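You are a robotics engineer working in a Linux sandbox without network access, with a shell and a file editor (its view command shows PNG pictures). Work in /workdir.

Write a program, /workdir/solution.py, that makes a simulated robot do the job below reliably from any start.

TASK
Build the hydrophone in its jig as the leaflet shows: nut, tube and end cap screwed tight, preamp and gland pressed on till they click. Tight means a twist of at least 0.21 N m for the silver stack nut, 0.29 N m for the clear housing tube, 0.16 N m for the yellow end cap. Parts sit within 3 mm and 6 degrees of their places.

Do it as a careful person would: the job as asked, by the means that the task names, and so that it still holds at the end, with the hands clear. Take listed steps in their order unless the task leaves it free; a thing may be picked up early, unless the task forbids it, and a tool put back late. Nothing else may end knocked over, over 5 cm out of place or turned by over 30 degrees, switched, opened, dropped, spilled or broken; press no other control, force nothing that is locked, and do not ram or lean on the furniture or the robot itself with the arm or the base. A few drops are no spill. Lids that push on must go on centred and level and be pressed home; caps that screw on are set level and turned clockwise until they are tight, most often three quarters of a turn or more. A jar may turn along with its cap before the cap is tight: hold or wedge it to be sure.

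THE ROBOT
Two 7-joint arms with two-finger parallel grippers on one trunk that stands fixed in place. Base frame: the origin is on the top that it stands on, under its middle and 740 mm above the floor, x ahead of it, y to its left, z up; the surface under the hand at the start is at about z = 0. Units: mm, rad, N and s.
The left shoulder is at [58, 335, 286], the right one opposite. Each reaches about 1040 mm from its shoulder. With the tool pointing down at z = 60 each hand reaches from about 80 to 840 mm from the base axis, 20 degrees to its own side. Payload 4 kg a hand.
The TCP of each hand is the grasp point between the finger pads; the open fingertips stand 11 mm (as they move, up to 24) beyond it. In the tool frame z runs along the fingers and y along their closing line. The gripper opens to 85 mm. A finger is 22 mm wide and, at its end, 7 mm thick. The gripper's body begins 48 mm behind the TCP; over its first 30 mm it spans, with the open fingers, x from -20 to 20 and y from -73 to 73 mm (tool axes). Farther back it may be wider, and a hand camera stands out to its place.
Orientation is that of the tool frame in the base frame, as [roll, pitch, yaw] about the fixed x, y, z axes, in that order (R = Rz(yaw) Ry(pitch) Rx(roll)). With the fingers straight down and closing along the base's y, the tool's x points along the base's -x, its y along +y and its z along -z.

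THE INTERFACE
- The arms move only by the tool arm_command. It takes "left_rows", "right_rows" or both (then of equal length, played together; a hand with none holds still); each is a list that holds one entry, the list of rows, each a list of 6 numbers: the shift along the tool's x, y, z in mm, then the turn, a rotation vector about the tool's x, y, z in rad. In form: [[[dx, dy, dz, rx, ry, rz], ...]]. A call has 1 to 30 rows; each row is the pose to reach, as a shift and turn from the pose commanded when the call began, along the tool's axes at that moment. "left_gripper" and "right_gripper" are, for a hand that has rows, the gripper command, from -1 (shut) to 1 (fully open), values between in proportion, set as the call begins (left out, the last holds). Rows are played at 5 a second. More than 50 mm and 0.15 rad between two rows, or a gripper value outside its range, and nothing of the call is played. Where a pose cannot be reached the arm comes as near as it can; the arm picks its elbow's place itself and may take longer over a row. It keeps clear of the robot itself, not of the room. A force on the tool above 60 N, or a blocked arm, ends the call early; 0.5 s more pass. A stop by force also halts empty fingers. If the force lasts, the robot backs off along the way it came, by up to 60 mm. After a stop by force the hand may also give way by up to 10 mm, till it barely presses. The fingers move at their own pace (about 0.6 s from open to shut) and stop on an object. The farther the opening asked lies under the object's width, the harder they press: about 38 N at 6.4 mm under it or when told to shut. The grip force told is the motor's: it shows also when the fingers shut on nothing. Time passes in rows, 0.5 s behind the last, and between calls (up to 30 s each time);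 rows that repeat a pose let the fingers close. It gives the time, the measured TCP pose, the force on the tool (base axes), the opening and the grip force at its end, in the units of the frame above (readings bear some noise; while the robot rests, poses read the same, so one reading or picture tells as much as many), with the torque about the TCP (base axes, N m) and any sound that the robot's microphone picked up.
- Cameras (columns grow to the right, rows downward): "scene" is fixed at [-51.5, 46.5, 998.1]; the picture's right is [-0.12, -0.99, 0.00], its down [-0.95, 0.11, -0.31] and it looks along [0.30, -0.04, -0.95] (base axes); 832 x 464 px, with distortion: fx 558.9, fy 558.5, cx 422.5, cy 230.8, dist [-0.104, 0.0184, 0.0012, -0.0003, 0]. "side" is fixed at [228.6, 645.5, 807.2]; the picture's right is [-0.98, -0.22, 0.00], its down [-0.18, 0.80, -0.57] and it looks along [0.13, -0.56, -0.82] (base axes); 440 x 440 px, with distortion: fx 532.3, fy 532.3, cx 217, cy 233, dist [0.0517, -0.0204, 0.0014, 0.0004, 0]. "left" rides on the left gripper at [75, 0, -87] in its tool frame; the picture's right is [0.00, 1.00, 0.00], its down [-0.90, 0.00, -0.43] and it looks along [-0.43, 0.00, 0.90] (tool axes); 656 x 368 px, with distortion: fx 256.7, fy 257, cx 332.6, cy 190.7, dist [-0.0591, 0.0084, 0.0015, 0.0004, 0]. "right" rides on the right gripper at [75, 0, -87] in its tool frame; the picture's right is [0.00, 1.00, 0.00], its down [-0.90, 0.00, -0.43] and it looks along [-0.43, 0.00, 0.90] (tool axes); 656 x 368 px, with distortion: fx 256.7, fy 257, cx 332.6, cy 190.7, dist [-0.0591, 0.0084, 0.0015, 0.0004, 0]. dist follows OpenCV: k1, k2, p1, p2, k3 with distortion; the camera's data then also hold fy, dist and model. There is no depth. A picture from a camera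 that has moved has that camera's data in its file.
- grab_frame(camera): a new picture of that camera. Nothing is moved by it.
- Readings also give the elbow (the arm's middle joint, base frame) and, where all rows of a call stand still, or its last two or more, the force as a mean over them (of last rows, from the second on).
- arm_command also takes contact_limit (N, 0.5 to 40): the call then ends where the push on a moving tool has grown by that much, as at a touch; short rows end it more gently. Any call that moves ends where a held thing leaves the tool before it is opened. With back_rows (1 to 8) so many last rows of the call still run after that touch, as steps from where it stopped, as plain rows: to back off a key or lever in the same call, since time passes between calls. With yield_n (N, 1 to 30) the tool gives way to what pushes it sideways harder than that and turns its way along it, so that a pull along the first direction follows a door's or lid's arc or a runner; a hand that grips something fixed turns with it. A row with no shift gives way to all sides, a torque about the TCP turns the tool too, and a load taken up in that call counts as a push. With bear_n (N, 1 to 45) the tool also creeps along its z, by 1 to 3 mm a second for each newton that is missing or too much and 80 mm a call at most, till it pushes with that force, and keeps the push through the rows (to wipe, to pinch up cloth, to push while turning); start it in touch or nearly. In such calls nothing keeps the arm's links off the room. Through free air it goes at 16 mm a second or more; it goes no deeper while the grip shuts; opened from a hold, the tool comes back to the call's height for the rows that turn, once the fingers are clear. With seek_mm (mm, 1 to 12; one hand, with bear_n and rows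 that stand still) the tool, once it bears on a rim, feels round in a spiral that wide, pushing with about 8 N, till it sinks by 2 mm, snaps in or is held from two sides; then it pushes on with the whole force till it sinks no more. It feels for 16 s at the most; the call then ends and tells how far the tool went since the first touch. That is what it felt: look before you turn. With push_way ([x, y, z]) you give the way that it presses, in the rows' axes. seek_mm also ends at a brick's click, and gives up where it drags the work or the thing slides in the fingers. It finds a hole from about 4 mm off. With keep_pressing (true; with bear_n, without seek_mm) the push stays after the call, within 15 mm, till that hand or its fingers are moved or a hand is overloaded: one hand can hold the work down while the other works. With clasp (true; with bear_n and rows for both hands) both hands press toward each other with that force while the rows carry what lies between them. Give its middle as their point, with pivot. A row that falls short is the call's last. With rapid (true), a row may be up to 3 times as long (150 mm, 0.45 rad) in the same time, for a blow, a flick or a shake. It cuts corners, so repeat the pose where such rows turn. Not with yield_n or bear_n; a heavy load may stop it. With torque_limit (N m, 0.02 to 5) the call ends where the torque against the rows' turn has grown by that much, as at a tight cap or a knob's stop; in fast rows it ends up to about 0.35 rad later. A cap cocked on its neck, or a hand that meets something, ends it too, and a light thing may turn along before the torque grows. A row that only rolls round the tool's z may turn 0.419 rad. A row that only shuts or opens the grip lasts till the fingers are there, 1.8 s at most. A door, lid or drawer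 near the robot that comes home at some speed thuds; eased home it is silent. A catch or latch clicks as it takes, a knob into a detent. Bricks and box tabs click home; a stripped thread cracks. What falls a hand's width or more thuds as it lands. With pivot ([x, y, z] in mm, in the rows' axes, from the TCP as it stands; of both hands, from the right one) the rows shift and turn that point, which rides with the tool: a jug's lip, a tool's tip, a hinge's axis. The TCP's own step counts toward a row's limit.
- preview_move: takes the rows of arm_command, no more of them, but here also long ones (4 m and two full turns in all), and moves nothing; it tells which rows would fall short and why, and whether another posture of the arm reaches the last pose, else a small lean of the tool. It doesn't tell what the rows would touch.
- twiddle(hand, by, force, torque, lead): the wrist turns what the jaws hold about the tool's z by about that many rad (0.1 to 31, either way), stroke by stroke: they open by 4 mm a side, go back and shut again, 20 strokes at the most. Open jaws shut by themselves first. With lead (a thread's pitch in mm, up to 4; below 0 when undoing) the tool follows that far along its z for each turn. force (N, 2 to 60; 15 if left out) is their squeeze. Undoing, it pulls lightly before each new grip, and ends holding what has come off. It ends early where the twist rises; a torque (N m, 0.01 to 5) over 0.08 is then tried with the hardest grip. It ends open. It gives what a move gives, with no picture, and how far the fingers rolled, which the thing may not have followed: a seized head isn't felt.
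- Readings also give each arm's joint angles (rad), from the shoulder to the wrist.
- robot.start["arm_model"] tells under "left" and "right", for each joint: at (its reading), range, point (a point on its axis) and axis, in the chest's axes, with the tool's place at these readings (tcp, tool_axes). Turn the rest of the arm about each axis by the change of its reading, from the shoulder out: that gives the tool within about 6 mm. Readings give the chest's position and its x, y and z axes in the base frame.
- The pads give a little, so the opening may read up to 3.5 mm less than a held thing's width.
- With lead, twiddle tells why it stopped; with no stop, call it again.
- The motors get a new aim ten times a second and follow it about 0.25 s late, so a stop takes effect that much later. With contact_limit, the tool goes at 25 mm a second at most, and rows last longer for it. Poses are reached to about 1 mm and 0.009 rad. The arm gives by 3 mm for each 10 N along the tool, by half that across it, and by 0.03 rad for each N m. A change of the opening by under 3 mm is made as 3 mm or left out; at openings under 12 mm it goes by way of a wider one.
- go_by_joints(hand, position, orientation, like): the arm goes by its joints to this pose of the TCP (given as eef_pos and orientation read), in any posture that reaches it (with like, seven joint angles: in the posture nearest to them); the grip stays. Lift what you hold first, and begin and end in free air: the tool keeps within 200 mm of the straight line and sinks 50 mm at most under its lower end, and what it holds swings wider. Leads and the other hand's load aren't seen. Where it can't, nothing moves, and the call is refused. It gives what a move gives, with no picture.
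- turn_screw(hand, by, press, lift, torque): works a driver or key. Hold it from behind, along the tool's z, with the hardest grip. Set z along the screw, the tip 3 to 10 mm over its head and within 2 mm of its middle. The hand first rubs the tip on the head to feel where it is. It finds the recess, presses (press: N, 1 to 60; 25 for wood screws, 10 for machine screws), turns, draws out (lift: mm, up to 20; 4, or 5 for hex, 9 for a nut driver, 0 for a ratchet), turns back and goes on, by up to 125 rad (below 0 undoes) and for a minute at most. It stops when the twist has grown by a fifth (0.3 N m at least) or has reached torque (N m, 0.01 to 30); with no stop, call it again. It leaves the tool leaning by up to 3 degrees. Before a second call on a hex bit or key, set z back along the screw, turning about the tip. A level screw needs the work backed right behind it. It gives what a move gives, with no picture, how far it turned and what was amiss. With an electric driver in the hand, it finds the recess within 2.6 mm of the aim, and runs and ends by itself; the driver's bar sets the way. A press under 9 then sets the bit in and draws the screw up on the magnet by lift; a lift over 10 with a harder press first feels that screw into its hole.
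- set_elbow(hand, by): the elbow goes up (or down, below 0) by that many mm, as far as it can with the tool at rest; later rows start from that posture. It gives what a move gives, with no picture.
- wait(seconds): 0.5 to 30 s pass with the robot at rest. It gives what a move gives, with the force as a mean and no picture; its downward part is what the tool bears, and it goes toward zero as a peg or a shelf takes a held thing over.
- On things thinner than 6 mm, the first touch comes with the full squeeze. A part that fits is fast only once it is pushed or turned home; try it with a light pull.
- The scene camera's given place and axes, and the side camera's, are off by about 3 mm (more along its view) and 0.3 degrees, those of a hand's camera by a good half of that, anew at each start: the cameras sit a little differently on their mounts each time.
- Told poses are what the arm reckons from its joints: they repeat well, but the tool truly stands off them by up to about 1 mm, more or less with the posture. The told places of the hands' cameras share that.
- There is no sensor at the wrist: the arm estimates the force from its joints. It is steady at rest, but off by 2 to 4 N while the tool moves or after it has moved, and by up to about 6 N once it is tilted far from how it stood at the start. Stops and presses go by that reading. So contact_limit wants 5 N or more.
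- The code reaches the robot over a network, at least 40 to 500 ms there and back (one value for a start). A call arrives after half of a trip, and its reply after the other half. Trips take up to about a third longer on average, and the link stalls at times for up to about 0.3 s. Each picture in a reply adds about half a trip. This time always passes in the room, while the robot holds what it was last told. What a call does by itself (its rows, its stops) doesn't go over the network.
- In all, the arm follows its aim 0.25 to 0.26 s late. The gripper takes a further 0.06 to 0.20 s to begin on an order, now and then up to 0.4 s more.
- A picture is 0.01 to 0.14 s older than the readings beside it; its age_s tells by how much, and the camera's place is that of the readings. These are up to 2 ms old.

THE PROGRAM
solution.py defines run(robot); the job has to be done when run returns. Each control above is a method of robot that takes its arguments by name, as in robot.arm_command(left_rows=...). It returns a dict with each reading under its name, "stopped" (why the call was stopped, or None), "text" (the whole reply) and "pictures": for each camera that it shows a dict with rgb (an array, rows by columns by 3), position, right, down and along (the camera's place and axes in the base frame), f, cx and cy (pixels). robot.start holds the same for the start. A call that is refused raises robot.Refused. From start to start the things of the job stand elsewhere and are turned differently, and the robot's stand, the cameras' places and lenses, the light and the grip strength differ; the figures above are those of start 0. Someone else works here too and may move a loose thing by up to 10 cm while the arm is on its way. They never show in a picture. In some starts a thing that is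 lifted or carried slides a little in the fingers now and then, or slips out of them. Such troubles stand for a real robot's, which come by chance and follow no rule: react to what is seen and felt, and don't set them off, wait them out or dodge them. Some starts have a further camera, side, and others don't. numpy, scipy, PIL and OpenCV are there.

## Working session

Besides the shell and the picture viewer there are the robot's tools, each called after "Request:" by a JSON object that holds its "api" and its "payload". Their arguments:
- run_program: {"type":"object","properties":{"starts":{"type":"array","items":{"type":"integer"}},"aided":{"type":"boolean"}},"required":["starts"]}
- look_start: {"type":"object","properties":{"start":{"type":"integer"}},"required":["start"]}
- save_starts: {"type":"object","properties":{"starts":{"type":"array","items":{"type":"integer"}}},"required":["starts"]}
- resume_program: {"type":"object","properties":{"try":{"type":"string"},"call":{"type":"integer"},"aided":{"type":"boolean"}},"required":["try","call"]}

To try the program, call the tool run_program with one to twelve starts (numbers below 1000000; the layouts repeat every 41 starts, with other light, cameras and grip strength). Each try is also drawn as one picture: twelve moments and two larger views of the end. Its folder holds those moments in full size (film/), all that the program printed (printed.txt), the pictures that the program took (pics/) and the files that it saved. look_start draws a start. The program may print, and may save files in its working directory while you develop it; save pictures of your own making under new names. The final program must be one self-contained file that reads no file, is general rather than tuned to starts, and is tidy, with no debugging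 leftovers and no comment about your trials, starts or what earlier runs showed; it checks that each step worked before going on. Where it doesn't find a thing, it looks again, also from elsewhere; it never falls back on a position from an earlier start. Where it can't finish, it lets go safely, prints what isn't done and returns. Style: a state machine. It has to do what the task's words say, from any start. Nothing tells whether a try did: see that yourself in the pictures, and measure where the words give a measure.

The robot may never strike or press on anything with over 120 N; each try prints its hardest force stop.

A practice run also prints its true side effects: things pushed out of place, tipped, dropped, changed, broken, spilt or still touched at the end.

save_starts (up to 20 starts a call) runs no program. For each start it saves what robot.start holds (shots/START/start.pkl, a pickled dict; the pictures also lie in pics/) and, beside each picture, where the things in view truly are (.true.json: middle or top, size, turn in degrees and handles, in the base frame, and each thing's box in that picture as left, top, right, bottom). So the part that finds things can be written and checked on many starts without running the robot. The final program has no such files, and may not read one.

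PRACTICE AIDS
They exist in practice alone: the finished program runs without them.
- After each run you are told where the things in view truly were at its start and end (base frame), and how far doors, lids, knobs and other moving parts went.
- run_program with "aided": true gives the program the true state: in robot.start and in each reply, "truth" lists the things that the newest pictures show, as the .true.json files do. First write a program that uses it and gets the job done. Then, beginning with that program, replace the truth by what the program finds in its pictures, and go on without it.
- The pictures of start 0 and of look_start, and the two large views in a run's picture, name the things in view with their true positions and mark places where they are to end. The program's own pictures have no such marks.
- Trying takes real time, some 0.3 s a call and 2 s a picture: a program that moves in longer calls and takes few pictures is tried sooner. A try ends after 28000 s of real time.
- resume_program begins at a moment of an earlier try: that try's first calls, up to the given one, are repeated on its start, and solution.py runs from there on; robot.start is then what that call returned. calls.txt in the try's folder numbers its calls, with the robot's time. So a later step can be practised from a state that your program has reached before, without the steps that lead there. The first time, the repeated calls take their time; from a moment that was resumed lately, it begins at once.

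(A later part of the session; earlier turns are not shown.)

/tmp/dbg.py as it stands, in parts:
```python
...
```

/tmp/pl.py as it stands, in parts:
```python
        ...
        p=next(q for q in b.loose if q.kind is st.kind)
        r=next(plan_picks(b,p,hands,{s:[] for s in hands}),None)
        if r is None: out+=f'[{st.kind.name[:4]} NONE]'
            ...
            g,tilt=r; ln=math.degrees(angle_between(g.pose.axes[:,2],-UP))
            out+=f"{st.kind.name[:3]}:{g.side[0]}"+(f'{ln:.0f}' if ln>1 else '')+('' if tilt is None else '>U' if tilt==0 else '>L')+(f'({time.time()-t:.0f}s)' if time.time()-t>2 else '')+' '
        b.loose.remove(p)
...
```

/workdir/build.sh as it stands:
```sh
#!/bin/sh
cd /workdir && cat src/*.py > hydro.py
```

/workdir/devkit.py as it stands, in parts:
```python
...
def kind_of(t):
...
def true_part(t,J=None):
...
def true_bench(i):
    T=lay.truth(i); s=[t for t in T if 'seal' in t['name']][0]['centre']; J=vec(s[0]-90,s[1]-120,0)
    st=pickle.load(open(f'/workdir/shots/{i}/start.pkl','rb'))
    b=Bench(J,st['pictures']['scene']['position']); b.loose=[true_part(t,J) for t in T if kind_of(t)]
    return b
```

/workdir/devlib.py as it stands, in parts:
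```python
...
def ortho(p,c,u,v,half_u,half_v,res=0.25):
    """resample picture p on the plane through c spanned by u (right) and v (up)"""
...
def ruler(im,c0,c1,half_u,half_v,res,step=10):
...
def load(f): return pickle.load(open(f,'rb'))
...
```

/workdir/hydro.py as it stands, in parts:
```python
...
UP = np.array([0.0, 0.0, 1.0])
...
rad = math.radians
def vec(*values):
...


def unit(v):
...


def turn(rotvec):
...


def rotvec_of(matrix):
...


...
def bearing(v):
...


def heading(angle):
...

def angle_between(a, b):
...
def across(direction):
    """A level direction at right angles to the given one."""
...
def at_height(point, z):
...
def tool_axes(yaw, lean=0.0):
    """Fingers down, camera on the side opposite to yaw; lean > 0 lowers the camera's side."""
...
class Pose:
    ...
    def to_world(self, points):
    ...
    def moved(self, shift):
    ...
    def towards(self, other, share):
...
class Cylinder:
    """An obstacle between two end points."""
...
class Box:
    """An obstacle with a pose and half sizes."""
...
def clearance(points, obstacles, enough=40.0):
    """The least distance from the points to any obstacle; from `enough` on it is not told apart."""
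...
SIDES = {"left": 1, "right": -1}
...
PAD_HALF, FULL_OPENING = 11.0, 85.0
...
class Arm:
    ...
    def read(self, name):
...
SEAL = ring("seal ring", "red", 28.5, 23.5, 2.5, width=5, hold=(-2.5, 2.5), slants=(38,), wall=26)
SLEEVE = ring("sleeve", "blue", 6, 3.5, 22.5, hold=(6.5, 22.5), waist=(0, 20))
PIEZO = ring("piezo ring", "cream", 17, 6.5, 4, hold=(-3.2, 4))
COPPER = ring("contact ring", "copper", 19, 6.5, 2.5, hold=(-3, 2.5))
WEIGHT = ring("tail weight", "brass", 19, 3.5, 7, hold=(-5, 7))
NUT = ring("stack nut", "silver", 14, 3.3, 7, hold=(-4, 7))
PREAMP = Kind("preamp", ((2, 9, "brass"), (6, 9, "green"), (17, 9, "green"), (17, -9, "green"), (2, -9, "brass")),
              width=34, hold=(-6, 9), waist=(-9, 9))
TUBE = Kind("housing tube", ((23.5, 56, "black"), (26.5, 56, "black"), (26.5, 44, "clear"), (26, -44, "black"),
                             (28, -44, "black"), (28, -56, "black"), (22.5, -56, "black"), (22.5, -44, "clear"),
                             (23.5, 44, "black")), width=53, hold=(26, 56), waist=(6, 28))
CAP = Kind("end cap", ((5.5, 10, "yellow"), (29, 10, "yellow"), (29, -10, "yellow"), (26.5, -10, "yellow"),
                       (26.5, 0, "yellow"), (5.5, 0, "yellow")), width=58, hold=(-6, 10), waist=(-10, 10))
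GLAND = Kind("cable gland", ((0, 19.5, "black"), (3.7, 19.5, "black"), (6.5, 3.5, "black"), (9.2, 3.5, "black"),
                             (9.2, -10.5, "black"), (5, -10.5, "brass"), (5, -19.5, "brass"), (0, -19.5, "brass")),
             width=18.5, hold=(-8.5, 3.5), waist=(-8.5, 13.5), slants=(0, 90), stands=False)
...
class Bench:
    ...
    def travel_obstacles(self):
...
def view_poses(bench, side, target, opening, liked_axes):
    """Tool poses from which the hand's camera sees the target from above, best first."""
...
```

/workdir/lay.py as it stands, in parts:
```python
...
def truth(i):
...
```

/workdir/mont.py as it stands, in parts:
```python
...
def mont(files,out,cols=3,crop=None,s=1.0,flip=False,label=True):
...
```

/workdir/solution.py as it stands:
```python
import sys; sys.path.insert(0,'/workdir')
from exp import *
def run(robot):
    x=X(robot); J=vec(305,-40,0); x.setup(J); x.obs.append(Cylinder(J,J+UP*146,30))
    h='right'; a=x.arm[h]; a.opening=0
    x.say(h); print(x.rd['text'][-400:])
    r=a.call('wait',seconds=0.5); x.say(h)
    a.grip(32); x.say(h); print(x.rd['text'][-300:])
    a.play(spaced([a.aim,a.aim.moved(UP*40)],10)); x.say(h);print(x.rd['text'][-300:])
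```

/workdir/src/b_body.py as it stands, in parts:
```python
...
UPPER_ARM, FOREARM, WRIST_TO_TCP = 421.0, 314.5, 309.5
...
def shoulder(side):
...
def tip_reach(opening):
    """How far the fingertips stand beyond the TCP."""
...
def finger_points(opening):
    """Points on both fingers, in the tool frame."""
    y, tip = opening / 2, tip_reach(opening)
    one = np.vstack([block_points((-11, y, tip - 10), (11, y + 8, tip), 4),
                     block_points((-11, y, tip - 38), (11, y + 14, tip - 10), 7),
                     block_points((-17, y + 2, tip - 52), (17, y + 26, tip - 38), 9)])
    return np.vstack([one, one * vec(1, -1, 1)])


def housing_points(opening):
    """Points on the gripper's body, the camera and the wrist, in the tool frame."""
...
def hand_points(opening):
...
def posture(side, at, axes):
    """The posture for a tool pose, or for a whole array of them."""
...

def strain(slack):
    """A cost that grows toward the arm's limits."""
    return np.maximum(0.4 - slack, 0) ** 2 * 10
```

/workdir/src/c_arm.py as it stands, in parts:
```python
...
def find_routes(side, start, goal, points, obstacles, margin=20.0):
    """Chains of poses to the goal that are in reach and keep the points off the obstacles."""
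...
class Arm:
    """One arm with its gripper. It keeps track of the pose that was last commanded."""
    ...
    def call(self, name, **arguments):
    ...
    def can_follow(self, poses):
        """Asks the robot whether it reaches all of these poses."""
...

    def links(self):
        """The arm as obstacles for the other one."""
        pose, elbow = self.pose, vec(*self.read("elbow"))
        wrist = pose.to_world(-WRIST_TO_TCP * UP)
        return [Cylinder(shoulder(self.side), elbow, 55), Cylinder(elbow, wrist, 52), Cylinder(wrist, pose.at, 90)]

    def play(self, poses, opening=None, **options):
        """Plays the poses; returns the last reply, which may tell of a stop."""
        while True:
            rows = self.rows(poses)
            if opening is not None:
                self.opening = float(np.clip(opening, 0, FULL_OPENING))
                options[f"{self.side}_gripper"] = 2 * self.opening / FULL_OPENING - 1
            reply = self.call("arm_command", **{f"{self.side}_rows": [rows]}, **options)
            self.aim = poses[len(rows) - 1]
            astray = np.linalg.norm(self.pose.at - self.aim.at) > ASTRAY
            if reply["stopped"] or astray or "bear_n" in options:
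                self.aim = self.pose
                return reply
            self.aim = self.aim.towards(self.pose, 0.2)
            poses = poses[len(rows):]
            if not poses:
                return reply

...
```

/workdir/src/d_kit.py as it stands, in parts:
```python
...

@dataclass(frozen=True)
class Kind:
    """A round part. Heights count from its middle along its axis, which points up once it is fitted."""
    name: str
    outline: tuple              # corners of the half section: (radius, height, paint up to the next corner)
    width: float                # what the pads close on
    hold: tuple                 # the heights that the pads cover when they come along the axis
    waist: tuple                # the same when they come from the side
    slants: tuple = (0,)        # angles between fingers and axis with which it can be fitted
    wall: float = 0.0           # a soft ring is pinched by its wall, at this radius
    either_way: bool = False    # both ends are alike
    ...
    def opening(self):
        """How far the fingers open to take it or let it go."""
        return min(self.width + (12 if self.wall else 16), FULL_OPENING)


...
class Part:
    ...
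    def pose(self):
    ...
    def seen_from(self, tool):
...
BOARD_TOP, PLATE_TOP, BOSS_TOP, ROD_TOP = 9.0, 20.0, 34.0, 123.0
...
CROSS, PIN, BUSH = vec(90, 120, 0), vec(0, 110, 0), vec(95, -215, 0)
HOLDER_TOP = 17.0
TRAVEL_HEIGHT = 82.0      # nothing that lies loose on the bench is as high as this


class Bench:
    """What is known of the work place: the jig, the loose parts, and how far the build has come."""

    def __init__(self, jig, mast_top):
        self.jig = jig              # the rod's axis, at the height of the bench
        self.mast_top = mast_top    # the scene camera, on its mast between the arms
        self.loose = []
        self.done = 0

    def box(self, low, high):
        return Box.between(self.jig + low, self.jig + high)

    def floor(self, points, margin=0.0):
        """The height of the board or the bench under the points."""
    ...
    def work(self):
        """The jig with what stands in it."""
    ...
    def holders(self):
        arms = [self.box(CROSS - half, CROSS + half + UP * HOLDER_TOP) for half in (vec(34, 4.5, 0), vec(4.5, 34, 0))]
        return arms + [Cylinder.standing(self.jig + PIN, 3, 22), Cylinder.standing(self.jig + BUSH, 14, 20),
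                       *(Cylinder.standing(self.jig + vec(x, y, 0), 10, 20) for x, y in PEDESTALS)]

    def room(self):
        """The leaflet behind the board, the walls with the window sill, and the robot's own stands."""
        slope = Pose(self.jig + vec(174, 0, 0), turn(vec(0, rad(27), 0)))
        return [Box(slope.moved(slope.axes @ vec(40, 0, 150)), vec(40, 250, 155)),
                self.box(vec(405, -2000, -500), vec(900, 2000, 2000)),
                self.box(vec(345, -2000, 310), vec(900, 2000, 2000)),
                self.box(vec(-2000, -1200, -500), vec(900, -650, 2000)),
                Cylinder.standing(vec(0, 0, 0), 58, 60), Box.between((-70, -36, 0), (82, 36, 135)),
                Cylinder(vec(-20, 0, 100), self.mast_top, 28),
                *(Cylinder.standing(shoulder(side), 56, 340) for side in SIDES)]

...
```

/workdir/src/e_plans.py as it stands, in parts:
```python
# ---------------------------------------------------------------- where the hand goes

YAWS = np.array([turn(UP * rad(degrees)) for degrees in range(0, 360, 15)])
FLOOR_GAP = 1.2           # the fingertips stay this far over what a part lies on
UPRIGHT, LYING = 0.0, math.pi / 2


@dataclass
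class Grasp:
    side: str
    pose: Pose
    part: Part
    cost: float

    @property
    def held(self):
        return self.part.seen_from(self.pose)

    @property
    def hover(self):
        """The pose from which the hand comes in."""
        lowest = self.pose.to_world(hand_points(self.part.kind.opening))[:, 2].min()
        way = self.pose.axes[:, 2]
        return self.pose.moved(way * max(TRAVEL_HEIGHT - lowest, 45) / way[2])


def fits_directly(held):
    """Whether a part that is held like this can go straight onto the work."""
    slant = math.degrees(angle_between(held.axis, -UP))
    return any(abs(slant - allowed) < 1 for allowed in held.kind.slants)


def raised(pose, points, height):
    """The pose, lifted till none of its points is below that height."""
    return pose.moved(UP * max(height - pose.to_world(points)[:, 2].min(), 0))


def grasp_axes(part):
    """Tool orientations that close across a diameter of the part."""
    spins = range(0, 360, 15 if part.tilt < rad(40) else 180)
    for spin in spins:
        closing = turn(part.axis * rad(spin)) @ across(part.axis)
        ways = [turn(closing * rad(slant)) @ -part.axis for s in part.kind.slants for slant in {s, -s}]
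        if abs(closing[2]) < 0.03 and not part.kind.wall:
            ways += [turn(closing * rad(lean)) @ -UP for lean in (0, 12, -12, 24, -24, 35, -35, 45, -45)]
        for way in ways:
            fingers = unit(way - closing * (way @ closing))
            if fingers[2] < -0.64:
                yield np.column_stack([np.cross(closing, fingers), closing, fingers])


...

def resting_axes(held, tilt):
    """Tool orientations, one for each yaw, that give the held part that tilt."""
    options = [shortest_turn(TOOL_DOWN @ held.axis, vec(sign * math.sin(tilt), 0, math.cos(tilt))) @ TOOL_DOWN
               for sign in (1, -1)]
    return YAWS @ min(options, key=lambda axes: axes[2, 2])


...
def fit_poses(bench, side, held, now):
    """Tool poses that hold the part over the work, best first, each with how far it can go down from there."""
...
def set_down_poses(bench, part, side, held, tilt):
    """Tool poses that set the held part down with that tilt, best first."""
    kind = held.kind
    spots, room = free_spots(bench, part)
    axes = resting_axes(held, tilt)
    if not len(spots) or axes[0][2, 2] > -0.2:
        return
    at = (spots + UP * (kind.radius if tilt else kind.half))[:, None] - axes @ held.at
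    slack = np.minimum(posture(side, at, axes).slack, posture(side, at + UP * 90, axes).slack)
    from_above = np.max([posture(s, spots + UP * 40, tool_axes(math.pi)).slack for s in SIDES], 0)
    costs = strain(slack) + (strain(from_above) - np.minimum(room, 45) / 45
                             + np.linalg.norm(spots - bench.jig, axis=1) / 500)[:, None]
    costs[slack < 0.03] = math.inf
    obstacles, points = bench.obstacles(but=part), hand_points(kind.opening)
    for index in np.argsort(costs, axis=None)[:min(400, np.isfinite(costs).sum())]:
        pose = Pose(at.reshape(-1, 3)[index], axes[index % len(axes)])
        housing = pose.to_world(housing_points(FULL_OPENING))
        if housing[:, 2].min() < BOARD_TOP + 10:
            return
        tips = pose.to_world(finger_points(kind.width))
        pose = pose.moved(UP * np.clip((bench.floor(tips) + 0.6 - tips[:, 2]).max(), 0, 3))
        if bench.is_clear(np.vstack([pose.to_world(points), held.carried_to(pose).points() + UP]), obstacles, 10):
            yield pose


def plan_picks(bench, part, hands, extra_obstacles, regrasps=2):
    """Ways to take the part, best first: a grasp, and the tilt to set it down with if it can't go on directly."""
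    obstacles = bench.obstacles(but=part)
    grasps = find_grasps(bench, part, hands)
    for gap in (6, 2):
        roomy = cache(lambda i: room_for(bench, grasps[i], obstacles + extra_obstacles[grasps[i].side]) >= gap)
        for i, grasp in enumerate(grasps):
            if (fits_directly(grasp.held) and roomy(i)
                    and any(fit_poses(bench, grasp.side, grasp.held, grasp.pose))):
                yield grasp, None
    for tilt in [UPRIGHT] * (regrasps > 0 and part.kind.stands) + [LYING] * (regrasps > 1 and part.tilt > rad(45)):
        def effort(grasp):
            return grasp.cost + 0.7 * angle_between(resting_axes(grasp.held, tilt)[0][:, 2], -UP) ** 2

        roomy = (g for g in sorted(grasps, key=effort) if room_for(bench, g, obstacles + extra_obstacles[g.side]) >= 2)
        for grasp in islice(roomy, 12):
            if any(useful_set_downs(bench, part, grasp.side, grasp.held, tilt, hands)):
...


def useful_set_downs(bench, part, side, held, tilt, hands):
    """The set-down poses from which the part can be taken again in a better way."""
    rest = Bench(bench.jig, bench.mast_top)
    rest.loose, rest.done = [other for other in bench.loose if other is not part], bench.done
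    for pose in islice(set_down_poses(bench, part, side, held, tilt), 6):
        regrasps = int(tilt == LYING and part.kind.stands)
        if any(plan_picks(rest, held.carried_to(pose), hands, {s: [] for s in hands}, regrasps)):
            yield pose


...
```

```bash
cd /workdir; python - <<'E'
s=open('src/d_kit.py').read()
s=s.replace("(12 if self.wall else 16)","(8 if self.wall else 16)").replace("vec(34, 4.5, 0), vec(4.5, 34, 0)","vec(34, 3, 0), vec(3, 34, 0)")
open('src/d_kit.py','w').write(s)
s=open('src/b_body.py').read()
s=s.replace("(11, y + 8, tip), 4)","(11, y + 7, tip), 4)")
open('src/b_body.py','w').write(s)
s=open('src/e_plans.py').read()
s=s.replace("""            ways += [turn(closing * rad(lean)) @ -UP for lean in (0, 12, -12, 24, -24, 35, -35, 45, -45)]
""","""            leaning = (turn(closing * rad(lean)) @ -UP for lean in (0, 12, -12, 24, -24, 35, -35, 45, -45))
            ways += [way for way in leaning if (np.array(ways) @ way).max() < math.cos(rad(3))]
""")
open('src/e_plans.py','w').write(s)
E
./build.sh; python /tmp/dbg.py 1,0,6 0,14,8 4,14,8 8,14,6 0,12,12
```

```text
start 1 seal ring [ 90. 120.  20.] [0. 0. 1.]
120
l 60 [  0. -38.] 0.74 room -2.7 f 3 0.7 h 2 3.3 [ 7.5 26.  19.2] True True
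l 60 [  0. -38.] 0.74 room -7.3 f 3 1.5 h 2 -1.3 [  7.5 -26.   19.2] True True
l 45 [  0. -38.] 0.75 room -6.8 f 3 2.5 h 2 -0.7 [ 7.5 26.  19.2] True True
l 75 [  0. -38.] 0.75 room -0.5 f 3 -0.5 h 0 25.8 [ 7.5 26.  19.2] True True
l 75 [  0. -38.] 0.75 room -0.1 f 3 -0.1 h 2 6.5 [  7.5 -26.   19.2] True True
l 45 [  0. -38.] 0.75 room -6.0 f 4 2.5 h 2 0.0 [  7.5 -26.   19.2] True True
start 0 cable gland [58. 45. 18.] [-0.02  1.    0.  ]
29
r -89 [0. 0.] 0.04 room -14.6 f 0 -8.7 h 15 -8.6 [-2.5 -0.  16. ] True True
l 91 [0. 0.] 0.04 room -14.3 f 0 -8.7 h 16 -8.3 [ 2.5 -0.  16. ] True True
r -89 [-0. 12.] 0.25 room -24.9 f 0 -8.7 h 15 -18.3 [-3.6 -0.  17.4] False False
r -89 [ -0. -12.] 0.25 room -13.4 f 0 -5.7 h 16 -7.4 [-1.3 -0.  18.4] False False
l 91 [  0. -12.] 0.25 room -24.9 f 0 -8.7 h 15 -18.3 [ 3.6 -0.  17.4] False False
l 91 [ 0. 12.] 0.25 room -5.7 f 0 -5.7 h 16 5.0 [ 1.3 -0.  18.4] False False
l -89 [0. 0.] 0.3 room -14.6 f 0 -8.7 h 15 -8.6 [-2.5 -0.  16. ] True True
l -89 [ -0. -12.] 0.41 room -13.4 f 0 -5.7 h 16 -7.4 [-1.3 -0.  18.4] False False
start 4 cable gland [ 54. -61.  19.] [-0.28 -0.96  0.  ]
30
l 74 [0. 0.] 0.02 room -8.7 f 0 -2.9 h 15 -1.7 [-2.5  0.  15. ] True True
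r -106 [0. 0.] 0.06 room -8.7 f 0 -2.9 h 15 -1.7 [ 2.5  0.  15. ] True True
l 74 [ 0. 12.] 0.23 room -26.7 f 0 -2.0 h 15 -19.0 [-3.3  0.  16.4] False False
l 74 [  0. -12.] 0.23 room -4.4 f 0 -4.1 h 16 1.6 [-1.5  0.  17.5] False False
l 74 [ 0. 24.] 0.25 room -31.5 f 0 -2.2 h 15 -24.7 [-3.2  0.  17.7] False False
l 74 [  0. -24.] 0.25 room -1.1 f 0 -1.1 h 16 16.9 [-1.4  0.  19.7] False False
l -106 [0. 0.] 0.25 room -8.7 f 0 -2.9 h 15 -1.7 [ 2.5  0.  15. ] True True
r -106 [ -0. -12.] 0.27 room -26.7 f 0 -2.0 h 15 -19.0 [ 3.3  0.  16.4] False False
start 8 cable gland [  92. -316.    9.] [-1.    0.03  0.  ]
0
start 0 housing tube [165. 184.  35.] [-0.42 -0.9   0.07]
24
l 65 [0. 0.] 0.01 room -14.5 f 26 -10.7 h 26 -8.5 [-17.    0.   11.3] False False
l 65 [  0. -12.] 0.06 room -10.3 f 26 -10.3 h 26 -3.6 [-16.3   0.   12.9] False False
l 65 [ 0. 12.] 0.1 room -21.4 f 26 -14.5 h 26 -15.4 [-16.8   0.    7.1] False False
l 65 [  0. -24.] 0.21 room -9.8 f 26 -9.8 h 26 0.3 [-15.    0.   14.7] False False
l -115 [0. 0.] 0.24 room -14.5 f 26 -10.7 h 26 -8.5 [17.   0.  11.3] False False
l -115 [-0. 12.] 0.29 room -10.3 f 26 -10.3 h 26 -3.6 [16.3  0.  12.9] False False
l -115 [ -0. -12.] 0.29 room -21.4 f 26 -14.5 h 26 -15.4 [16.8  0.   7.1] False False
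l -115 [ -0. -24.] 0.42 room -29.0 f 26 -19.3 h 26 -23.0 [16.   0.   1.8] False False
l 65 [  0. -35.] 0.42 room -9.2 f 26 -9.2 h 26 3.1 [-13.2   0.   16.7] False False
l 65 [ 0. 24.] 0.59 room -29.0 f 26 -19.3 h 26 -23.0 [-16.    0.    1.8] False False
l -115 [-0. 24.] 0.62 room -9.8 f 26 -9.8 h 26 0.3 [15.   0.  14.7] False False
l -115 [ -0. -35.] 0.62 room -35.6 f 26 -23.3 h 26 -29.6 [14.6  0.  -2.3] False False
```

```bash
cd /workdir; python - <<'E'
import lay
for i in range(20):
    T=lay.truth(i); s=[t for t in T if 'seal' in t['name']][0]['centre']
    for t in T:
        if 'leaflet' in t['name']: print(i,t['centre'][0]-s[0]+90,t['centre'][1]-s[1]+120,{k:v for k,v in t.items() if k not in('box','name','centre')})
E
cat > /tmp/o.py <<'E'
import sys; sys.path.insert(0,'/workdir')
from devkit import *; from devlib import ortho,ruler; from mont import mont
ims=[]
for i in (0,2,6,10,13,14):
    b=true_bench(i); st=pickle.load(open(f'/workdir/shots/{i}/start.pkl','rb'))
    im=ortho(st['pictures']['scene'],b.jig+vec(100,0,3),vec(0,-1,0),vec(1,0,0),380,170,1.0)
    ims.append(ruler(im,0,100,380,170,1.0,50))
mont(ims,'v/a.png',2)
E
python /tmp/o.py
```

```text
0 284.0 -13.0 {'size': [420.0, 193.0, 265.0], 'yaw': -90.0, 'tilt': 0, 'foot_top_z': [0.0, 265.0]}
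1 288.0 -20.0 {'size': [420.0, 193.0, 265.0], 'yaw': -92.0, 'tilt': 0, 'foot_top_z': [0.0, 265.0]}
3 283.0 28.0 {'size': [420.0, 193.0, 265.0], 'yaw': -89.0, 'tilt': 0, 'foot_top_z': [0.0, 265.0]}
4 275.0 14.0 {'size': [420.0, 193.0, 265.0], 'yaw': -89.0, 'tilt': 0, 'foot_top_z': [0.0, 265.0]}
6 280.0 -19.0 {'size': [420.0, 193.0, 265.0], 'yaw': -88.0, 'tilt': 0, 'foot_top_z': [0.0, 265.0]}
7 280.0 0.0 {'size': [420.0, 193.0, 265.0], 'yaw': -90.0, 'tilt': 0, 'foot_top_z': [0.0, 265.0]}
8 287.0 3.0 {'size': [420.0, 193.0, 265.0], 'yaw': -92.0, 'tilt': 0, 'foot_top_z': [0.0, 265.0]}
11 280.0 0.0 {'size': [420.0, 193.0, 265.0], 'yaw': -90.0, 'tilt': 0, 'foot_top_z': [0.0, 265.0]}
12 288.0 -10.0 {'size': [420.0, 193.0, 265.0], 'yaw': -92.0, 'tilt': 0, 'foot_top_z': [0.0, 265.0]}
14 280.0 0.0 {'size': [420.0, 193.0, 265.0], 'yaw': -90.0, 'tilt': 0, 'foot_top_z': [0.0, 265.0]}
17 281.0 13.0 {'size': [420.0, 193.0, 265.0], 'yaw': -92.0, 'tilt': 0, 'foot_top_z': [0.0, 265.0]}
```

View /workdir/v/a.png

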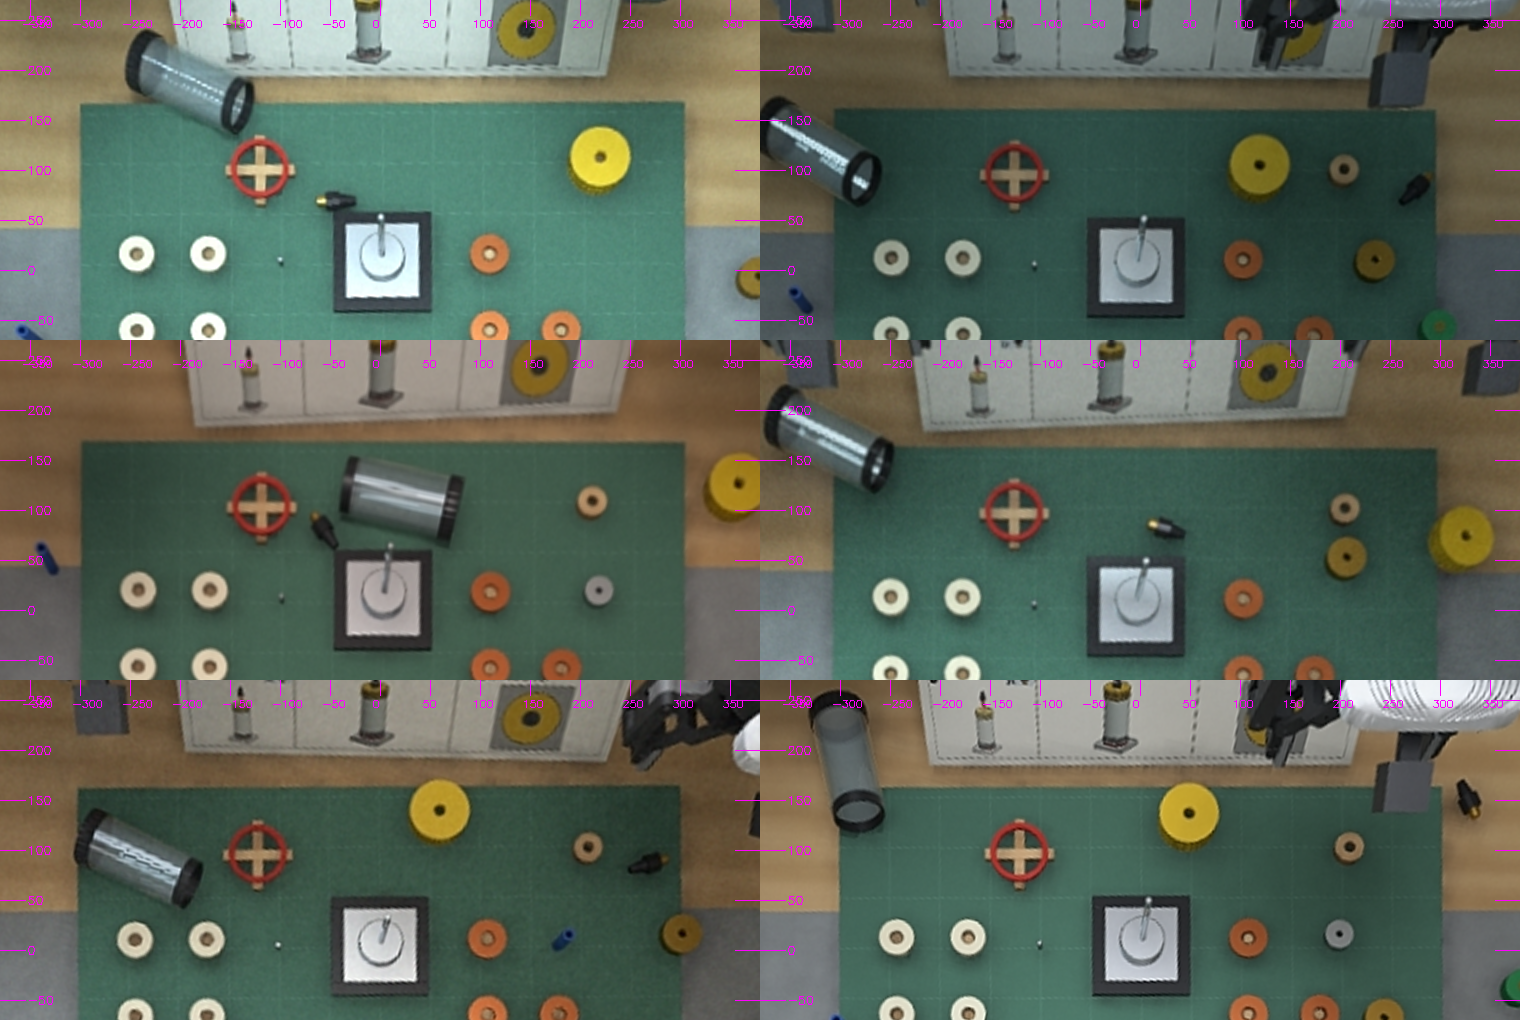

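```bash
cd /workdir; python - <<'E'
s=open('src/e_plans.py').read()
j=s.index('def resting_axes')
head='''# ---------------------------------------------------------------- where the hand goes

YAWS = np.array([turn(UP * rad(degrees)) for degrees in range(0, 360, 15)])
LEANS = (0, 12, -12, 24, -24, 35, -35, 45, -45)
FLOOR_GAP = 1.2           # the fingertips stay this far over what a part lies on
UPRIGHT, LYING = 0.0, math.pi / 2


@dataclass
class Pinch:
    """A way to pinch a part: the line on it that the pads should cover, and the tool orientations for that."""
    part: Part
    line: np.ndarray
    axes: np.ndarray
    width: float
    opening: float
    wall: float = 0.0


@dataclass
class Grasp:
    side: str
    pose: Pose
    pinch: Pinch
    cost: float

    @cached_property
    def held(self):
        return self.pinch.part.seen_from(self.pose)

    @cached_property
    def hover(self):
        """The pose from which the hand comes in."""
        lowest = self.pose.to_world(hand_points(self.pinch.opening))[:, 2].min()
        way = self.pose.axes[:, 2]
        return self.pose.moved(way * max(TRAVEL_HEIGHT - lowest, 45) / way[2])


def fits_directly(held):
    """Whether a part that is held like this can go straight onto the work."""
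    slant = math.degrees(angle_between(held.axis, -UP))
    return abs(held.axis[1]) < 0.3 and any(abs(slant - allowed) < 1 for allowed in held.kind.slants)


def raised(pose, points, height):
    """The pose, lifted till none of its points is below that height."""
    return pose.moved(UP * max(height - pose.to_world(points)[:, 2].min(), 0))


def axes_closing_along(closing, ways, leans):
    """Tool orientations with the fingers along these ways, and with these leans from the steepest way."""
    steepest = unit(closing * closing[2] - UP)
    leaning = [turn(closing * rad(lean)) @ steepest for lean in leans]
    ways = ways + [way for way in leaning if all(way @ other < math.cos(rad(3)) for other in ways)]
    return [np.column_stack([np.cross(closing, way), closing, way]) for way in ways if way[2] < -0.64]


def pinches(part, cramped):
    """The ways to pinch a part; in a cramped place also those that grip it less well."""
    kind, flat = part.kind, abs(part.axis[2]) > math.cos(rad(40))
    gap = 7 if cramped else kind.opening - kind.width
    spins = range(0, 360, 15) if flat else [end + roll for end in (0, 180) for roll in (0, 15, -15, 28, -28)]
    for turned in [part, replace(part, axis=-part.axis)][:1 + (kind.either_way and not flat)]:
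        axes = []
        for spin in spins:
            closing = turn(turned.axis * rad(spin)) @ across(turned.axis)
            level = abs(closing[2]) < 0.03
            if level or flat or cramped:
                ways = [turn(closing * rad(slant)) @ -turned.axis for s in kind.slants for slant in {s, -s}]
                axes += axes_closing_along(closing, ways, LEANS if not kind.wall and (level or not flat) else ())
        span = kind.hold if flat and turned.axis[2] > 0 else kind.waist
        line = turned.at + np.linspace(*span, 16)[:, None] * turned.axis
        room = kind.half - span[1]
        for shift in (0, room, -room, -2 * room) if cramped and room > 5 else (0,):
            for wall in {kind.wall, -kind.wall} if axes else ():
                yield Pinch(turned, line + shift * turned.axis, np.array(axes), kind.width, kind.width + gap, wall)
    if cramped and abs(part.axis[2]) < 0.35 and 2 * kind.half + gap < FULL_OPENING:
        axes = np.array(axes_closing_along(part.axis, [], LEANS) + axes_closing_along(-part.axis, [], LEANS))
        for shift in (0, 6, -6):
            line = part.at + shift * across(part.axis) + np.linspace(-1, 2, 16)[:, None] * UP
            yield Pinch(part, line, axes, 2 * kind.half, 2 * kind.half + gap)


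def place_pads(bench, pinch):
    """For each orientation, the TCP that covers the pinch's line best, and the share that it covers."""
    tip, axes, middle = tip_reach(pinch.width), pinch.axes, pinch.line.mean(0)
    along = np.abs(axes[:, :, 2] @ (pinch.line[-1] - middle))
    crosswise = np.linalg.norm(np.cross(axes[:, :, 2], pinch.part.axis), axis=1)
    if pinch.wall:
        offsets, depth = -7.5 * np.sign(axes[:, 2, :1]), along + 2.5
    else:
        offsets = np.tile(vec(0, 2.5, -2.5, 5, -5, 7, -7), (len(axes), 1))
        depth = along + min(pinch.part.kind.radius, 9) * crosswise
    places = np.stack(np.broadcast_arrays(offsets, pinch.wall, tip - depth[:, None]), -1)
    at = middle - np.einsum("nij,nkj->nki", axes, places)
    edges = ((pinch.width / 2, tip), (pinch.width / 2 + 7, tip), (pinch.opening / 2 + 7, tip_reach(pinch.opening)))
    corners = np.array([[(x, side * y, z) for x in (PAD_HALF, -PAD_HALF) for y, z in edges] for side in (1, -1)])
    corners = at[:, :, None, None] + np.einsum("nij,fcj->nfci", axes, corners)[:, None]
    lack = (bench.floor(corners, 1).max(-1) + FLOOR_GAP - corners[..., 2].min(-1)).max(-1).clip(0)
    upward = unit(UP - axes[:, :, 1] * axes[:, 2:, 1])
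    at = at + (upward / upward[:, 2:])[:, None] * lack[..., None]
    local = np.einsum("nkpi,nij->nkpj", pinch.line - at[:, :, None], axes)
    covered = (np.abs(local[..., 0]) < PAD_HALF + 0.1) & (local[..., 2] < tip + 0.1 - 1.5 * crosswise[:, None, None])
    shares = covered.mean(-1) - np.abs(local[..., 0].mean(-1)) / 60
    return at[np.arange(len(at)), shares.argmax(1)], shares.max(1)


def find_grasps(bench, part, hands, cramped):
    """All grasps of the part that are in reach, best first; hands tells how each tool stands now."""
    grasps = []
    for pinch in pinches(part, cramped):
        at, cover = place_pads(bench, pinch)
        fingers = pinch.axes[:, :, 2]
        for side, now in hands.items():
            slack = np.min([posture(side, p, pinch.axes).slack for p in (at, at - 75 * fingers, at + 80 * UP)], 0)
            costs = (strain(slack) + 2 * (1 - cover) + np.arccos(np.minimum(-fingers[:, 2], 1)) ** 2
                     + 2 * np.abs(pinch.axes[:, 2, 1]) + np.linalg.norm(pinch.line.mean(0) - part.at) / 60
                     + max(-SIDES[side] * (part.at[1] - bench.jig[1]) - 40, 0) / 200
                     + 0.08 * np.linalg.norm(rotvec_of(now.axes.T @ pinch.axes), axis=1))
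            grasps += [Grasp(side, Pose(at[i], pinch.axes[i]), pinch, costs[i])
                       for i in np.flatnonzero((slack > 0) & (cover > 0.3))]
    return sorted(grasps, key=lambda grasp: grasp.cost)


def has_room(grasp, obstacles, gap):
    """Whether the open fingers keep that gap from the obstacles on their way in, and the housing some more."""
    fingers, housing = finger_points(grasp.pinch.opening), housing_points(grasp.pinch.opening)
    if grasp.pose.to_world(housing)[:, 2].min() < BOARD_TOP + 10:
        return False
    return all(clearance(p.to_world(fingers), obstacles, gap) >= gap
               and clearance(p.to_world(housing), obstacles, gap + 5) >= gap + 5
               for p in (grasp.pose.towards(grasp.hover, share) for share in (0, 1, 0.25, 0.5)))


'''
s=head+s[j:]
i=s.index('def plan_picks'); j=s.index('def useful_set_downs')
s=s[:i]+'''def plan_picks(bench, part, hands, arms, regrasps=2):
    """Ways to take the part, best first: a grasp, and the tilt to set it down with if it can't go on directly."""
    obstacles = {side: bench.obstacles(but=part) + arms.get(side, []) for side in hands}
    tilts = [UPRIGHT] * (regrasps > 0 and part.kind.stands) + [LYING] * (regrasps > 1 and part.tilt > rad(45))
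    for cramped in (False, True)[:1 + (regrasps > 1)]:
        grasps = find_grasps(bench, part, hands, cramped)
        for gap in (6, 2):
            for grasp in grasps:
                if (fits_directly(grasp.held) and has_room(grasp, obstacles[grasp.side], gap)
                        and any(fit_poses(bench, grasp.side, grasp.held, grasp.pose))):
                    yield grasp, None
        for tilt in tilts:
            leans = [angle_between(resting_axes(grasp.held, tilt)[0][:, 2], -UP) for grasp in grasps]
            ranked = sorted((g.cost + 0.7 * lean ** 2, i) for i, (g, lean) in enumerate(zip(grasps, leans))
                            if lean < STEEPEST_SET_DOWN)
            roomy = (grasps[i] for _, i in ranked if has_room(grasps[i], obstacles[grasps[i].side], 2))
            for grasp in islice(roomy, 10):
                if any(useful_set_downs(bench, part, grasp.side, grasp.held, tilt, hands)):
                    yield grasp, tilt


'''+s[j:]
s=s.replace("hands, {s: [] for s in hands}, regrasps)","hands, {}, regrasps)")
s=s.replace("    if not len(spots) or axes[0][2, 2] > -0.2:\n        return\n","")
s=s.replace("UPRIGHT, LYING = 0.0, math.pi / 2\n","UPRIGHT, LYING = 0.0, math.pi / 2\nSTEEPEST_SET_DOWN = rad(92)\n")
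s=s.replace('''    rest = Bench(bench.jig, bench.mast_top)
    rest.loose, rest.done = [other for other in bench.loose if other is not part], bench.done
''','''    rest = replace(bench, loose=[other for other in bench.loose if other is not part])
''')
open('src/e_plans.py','w').write(s)
s=open('src/d_kit.py').read()
i=s.index('class Bench:'); j=s.index('    def box(')
s=s[:i]+'''@dataclass
class Bench:
    """What is known of the work place."""
    jig: np.ndarray             # the rod's axis, at the height of the bench
    leaflet: Pose               # the middle of its lower edge, with z up along the sheet
    mast_top: np.ndarray        # the scene camera, on its mast between the arms
    loose: list
    done: int = 0               # how many steps of the build are done

'''+s[j:]
s=s.replace('''        slope = Pose(self.jig + vec(174, 0, 0), turn(vec(0, rad(27), 0)))
        return [Box(slope.moved(slope.axes @ vec(40, 0, 150)), vec(40, 250, 155)),
''','''        sheet = vec(40, LEAFLET_WIDTH / 2, LEAFLET_HEIGHT / 2)
        return [Box(Pose(self.leaflet.to_world(sheet * vec(1, 0, 1)), self.leaflet.axes), sheet + 3),
''')
s=s.replace("HOLDER_TOP = 17.0\n","HOLDER_TOP = 17.0\nLEAFLET_WIDTH, LEAFLET_HEIGHT, LEAFLET_SLOPE = 420.0, 297.0, rad(27)\n")
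open('src/d_kit.py','w').write(s)
s=open('devkit.py').read()
s=s.replace("b=Bench(J,st['pictures']['scene']['position']); b.loose=[true_part(t,J) for t in T if kind_of(t)]","b=Bench(J,true_leaflet(T,J),st['pictures']['scene']['position'],[true_part(t,J) for t in T if kind_of(t)])")
s+='''def true_leaflet(T,J):
    L=[t for t in T if 'leaflet' in t['name']]
    c,y=(at_height(L[0]['centre'],0),rad(L[0]['yaw']+90)) if L else (J+vec(280,0,0),0)
    return Pose(c-heading(y)*96.5,turn(UP*y)@turn(vec(0,LEAFLET_SLOPE,0)))
'''
open('devkit.py','w').write(s)
s=open('/tmp/pl.py').read().replace("{s:[] for s in hands}","{}").replace("+('' if tilt is None","+('*' if g.pinch.opening-g.pinch.width<7.5 else '')+('' if tilt is None")
open('/tmp/pl.py','w').write(s)
E
./build.sh; python /tmp/pl.py 0 20
```

```text
 0 sea:r38 sle:l24>U pie:l con:r pie:l con:r pie:r con:r pie:r tai:l sta:l pre:l12>U hou:l35*>U end:r cab:l24*>L 
 1 sea:r38 sle:l pie:l con:l pie:l con:l pie:l con:r pie:r tai:r sta:l pre:l hou:l24>U end:r cab:r 
 2 sea:l38 sle:l pie:l con:r pie:l con:r pie:l con:r pie:r tai:r sta:l pre:l hou:l12>U end:r cab:r 
 3 sea:r38 sle:r pie:l con:l pie:l con:l pie:l con:r pie:r tai:l sta:l pre:r hou:l24>U end:r cab:r 
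 4 sea:r38 sle:r pie:l con:r pie:l con:r pie:l con:r pie:r tai:r sta:l pre:l hou:l35>U end:r cab:r15* 
 5 sea:r38 sle:l pie:l con:r pie:l con:l pie:l con:r pie:l tai:r sta:l pre:r hou:r35>U end:r cab:r 
 6 sea:l38 sle:l pie:l con:r pie:l con:r pie:l con:r pie:r tai:l sta:r pre:l hou:l12>U end:r cab:r12*>L 
 7 sea:r38 sle:l pie:l con:r pie:l con:r pie:r con:r pie:r tai:r sta:l pre:l hou:l>L end:r cab:r 
 8 sea:l38 sle:l pie:l con:l pie:l con:l pie:l con:r pie:l tai:r24>U sta:r pre:l hou:l24>U end:l cab:r*>L 
 9 sea:l38 sle:l pie:l con:r pie:l con:l pie:r con:r pie:r tai:r sta:l pre:r24>U hou:l35>U end:r cab:r 
10 sea:l38 sle:l pie:l con:r pie:l con:l pie:l con:r pie:l tai:r sta:l pre:r24>U hou:l>U end:r11 cab:l12>L 
11 sea:l38 sle:l pie:l con:r pie:l con:r pie:r con:r pie:r tai:r12>U sta:l pre:r hou:r12>L end:r cab:l 
12 sea:l38 sle:l pie:l con:l pie:l con:l pie:l con:r pie:l tai:r35>U sta:r12>U pre:r hou:l35>U end:r cab:r 
13 sea:r38 sle:r pie:l con:l pie:l con:l pie:l con:r pie:l tai:r sta:r pre:r24>U hou:r35>U end:r cab:r 
14 sea:r38 sle:r pie:l con:r pie:l con:r pie:l con:r pie:r tai:l sta:r pre:r hou:l12>U end:r cab:r 
15 sea:r38 sle:l pie:l con:r pie:l con:r pie:l con:r pie:r tai:r sta:r pre:r hou:l35>U end:r cab:r 
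16 sea:l38 sle:l35>U pie:l con:r pie:l con:r pie:l con:r pie:r tai:r23 sta:l pre:r hou:l24>U end:r cab:r 
17 sea:r38 sle:l35>U pie:l con:l pie:l con:l pie:l con:r pie:r tai:r sta:r35>U pre:r35>U hou:l35>U end:r cab:r 
18 sea:r38 sle:l pie:l con:r pie:l con:r pie:l con:r pie:r tai:r sta:r pre:r hou:l24>U end:r cab:r 
19 sea:l38 sle:l24>U pie:l con:r pie:l con:r pie:r con:r pie:r tai:l25 sta:r pre:l hou:l12>U end:r cab:r 
```

```bash
cd /workdir; cat > src/h_hands.py <<'E'
# ---------------------------------------------------------------- both hands on the bench

PARKED = {side: Pose(vec(350, 420 * sign, 290), tool_axes(rad(-90 * sign))) for side, sign in SIDES.items()}
PARKED_JOINTS = [-0.28, 0.25, 0.0, 1.75, 0.0, 1.15, -1.29]


class Hands:
    """Moves the two arms about the bench, one at a time, while the other waits at its side."""

    def __init__(self, robot):
        self.readings = dict(robot.start)
        self.arms = {side: Arm(robot, side, self.readings) for side in SIDES}
        self.bench = None

    def other(self, arm):
        return next(other for other in self.arms.values() if other is not arm)

    def tools(self):
        return {side: arm.aim for side, arm in self.arms.items()}

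    def parked_links(self):
        """For each arm, the other one as it stands when it waits."""
        return {side: links(other, PARKED[other], posture(other, PARKED[other].at, PARKED[other].axes).elbow)
                for side, other in zip(SIDES, reversed(SIDES))}

    def unwind(self, arm):
        """Takes the arm to its waiting place by its joints, whatever posture it is in."""
        pose = PARKED[arm.side]
        arm.call("go_by_joints", hand=arm.side, position=pose.at.tolist(), like=PARKED_JOINTS,
                 orientation=Rotation.from_matrix(pose.axes).as_euler("xyz").tolist())
        arm.aim = arm.pose

    def park(self, arm):
        if np.linalg.norm(arm.aim.at - PARKED[arm.side].at) > 10 and not self.move(arm, PARKED[arm.side]):
            arm.run([arm.aim.moved(UP * max(PARKED[arm.side].at[2] - arm.aim.at[2], 1))])
            self.unwind(arm)

    def travel(self, arm, goal, load=None, opening=None):
        """Takes the hand to the goal after the other has made room; tells whether there was a way."""
        self.park(self.other(arm))
        if self.move(arm, goal, load, opening):
            return True
        for yaw in (90, 180, 270):
            halfway = Pose(vec(370, 200 * SIDES[arm.side], 280), tool_axes(rad(yaw)))
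            if any(self.routes(arm, halfway, goal, load)) and self.move(arm, halfway, load):
                return self.move(arm, goal, load, opening)
        return False

    def routes(self, arm, start, goal, load):
        points = np.vstack([hand_points(FULL_OPENING if load is None else load.kind.opening)]
                           + ([] if load is None else [load.points()]))
        other = self.other(arm)
        obstacles = self.bench.travel_obstacles() + links(other.side, other.pose, vec(*other.read("elbow")))
        return find_routes(arm.side, start, goal, points, obstacles)

    def move(self, arm, goal, load=None, opening=None):
        for route in islice(self.routes(arm, arm.aim, goal, load), 3):
            if arm.can_follow(route):
                arm.run(route, 40 if load is None else 32, opening)
                self.raise_elbow(arm)
                return True
        return False

    def raise_elbow(self, arm):
        sag = posture(arm.side, arm.aim.at, arm.aim.axes).elbow[2] - arm.read("elbow")[2]
        if sag > 45:
            arm.call("set_elbow", hand=arm.side, by=float(sag))


E
python - <<'E'
s=open('src/c_arm.py').read()
i=s.index('    def links(self):'); j=s.index('    def play(')
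s=s[:i]+s[j:]
open('src/c_arm.py','w').write(s)
s=open('src/b_body.py').read()
s=s.replace('''def strain(slack):''','''def links(side, pose, elbow):
    """An arm as obstacles for the other one."""
    wrist = pose.to_world(-WRIST_TO_TCP * UP)
    return [Cylinder(shoulder(side), elbow, 55), Cylinder(elbow, wrist, 52), Cylinder(wrist, pose.at, 80)]


def strain(slack):''')
open('src/b_body.py','w').write(s)
E
./build.sh
cat > collect.py <<'E'
import sys,time; sys.path.insert(0,'/workdir')
from devkit import *
def run(robot):
    t0=time.time()
    H=Hands(robot); shots=[]
    def snap(cam,tag):
        r=robot.grab_frame(camera=cam); p=dict(r['pictures'][cam]); p['png']=cv2.imencode('.png',p.pop('rgb'))[1]
        shots.append(dict(tag=tag,cam=cam,pic=p,rd={k:v for k,v in H.readings.items() if k not in('pictures','truth','arm_model','text')},truth=r.get('truth')))
        return r['truth']
    for a in H.arms.values():
        try: H.unwind(a)
        except Trouble as e: print('UNWIND',e)
    T=snap('scene','scene')+snap('left','park')+snap('right','park')
    T=list({(t['name'],tuple(t['centre'])):t for t in T}.values())
    s=[t for t in T if 'seal' in t['name']][0]['centre']; J=vec(s[0]-90,s[1]-120,0)
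    b=H.bench=Bench(J,true_leaflet(T,J),robot.start['pictures']['scene']['position'],[true_part(t,J) for t in T if kind_of(t)])
    def go(a,p,tag,**k):
        try: ok=H.travel(a,p,**k)
        except Trouble as e: print('TROUBLE',tag,e); return False
        if not ok: print('NOWAY',tag,a.side,p.at.round())
        return ok
    for side,a in H.arms.items():
        az=bearing(J-shoulder(side))
        for k,(roll,z,off) in enumerate([(-45,150,75),(-45,175,0),(-135,175,0),(-225,175,0),(-315,175,0),(-225,150,75)]):
            R=tool_axes(az+SIDES[side]*rad(roll))
            if go(a,Pose(J+UP*z-R[:,0]*off,R),f'cal{k}'): snap(side,f'cal{k}')
        for kind in ((PIEZO,SLEEVE,SEAL,TUBE) if side=='left' else (COPPER,WEIGHT,NUT,PREAMP,CAP,GLAND)):
            p=next((q for q in b.loose if q.kind is kind),None)
            if p is None: print('MISSING',kind.name); continue
            b.done=0; g=find_grasps(b,p,{side:a.aim},False)+find_grasps(b,p,{side:a.aim},True)
            g=next((x for x in g if has_room(x,b.obstacles(but=p),2)),None)
            v=next(view_poses(b,side,p.at,85,g.pose.axes if g else a.aim.axes),None)
            if v is not None and go(a,v,'look '+kind.name,opening=g.pinch.opening if g else 85): snap(side,'look '+kind.name)
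            if g is not None and go(a,g.hover,'hover '+kind.name): snap(side,'hover '+kind.name)
            if g is None: print('no grasp',kind.name)
    H.park(a); snap('scene','end')
    pickle.dump(dict(J=J,shots=shots),open('shots.pkl','wb')); print('real',round(time.time()-t0),time.strftime('%X'))
E
cp collect.py solution.py
```

```text
(no output)
```

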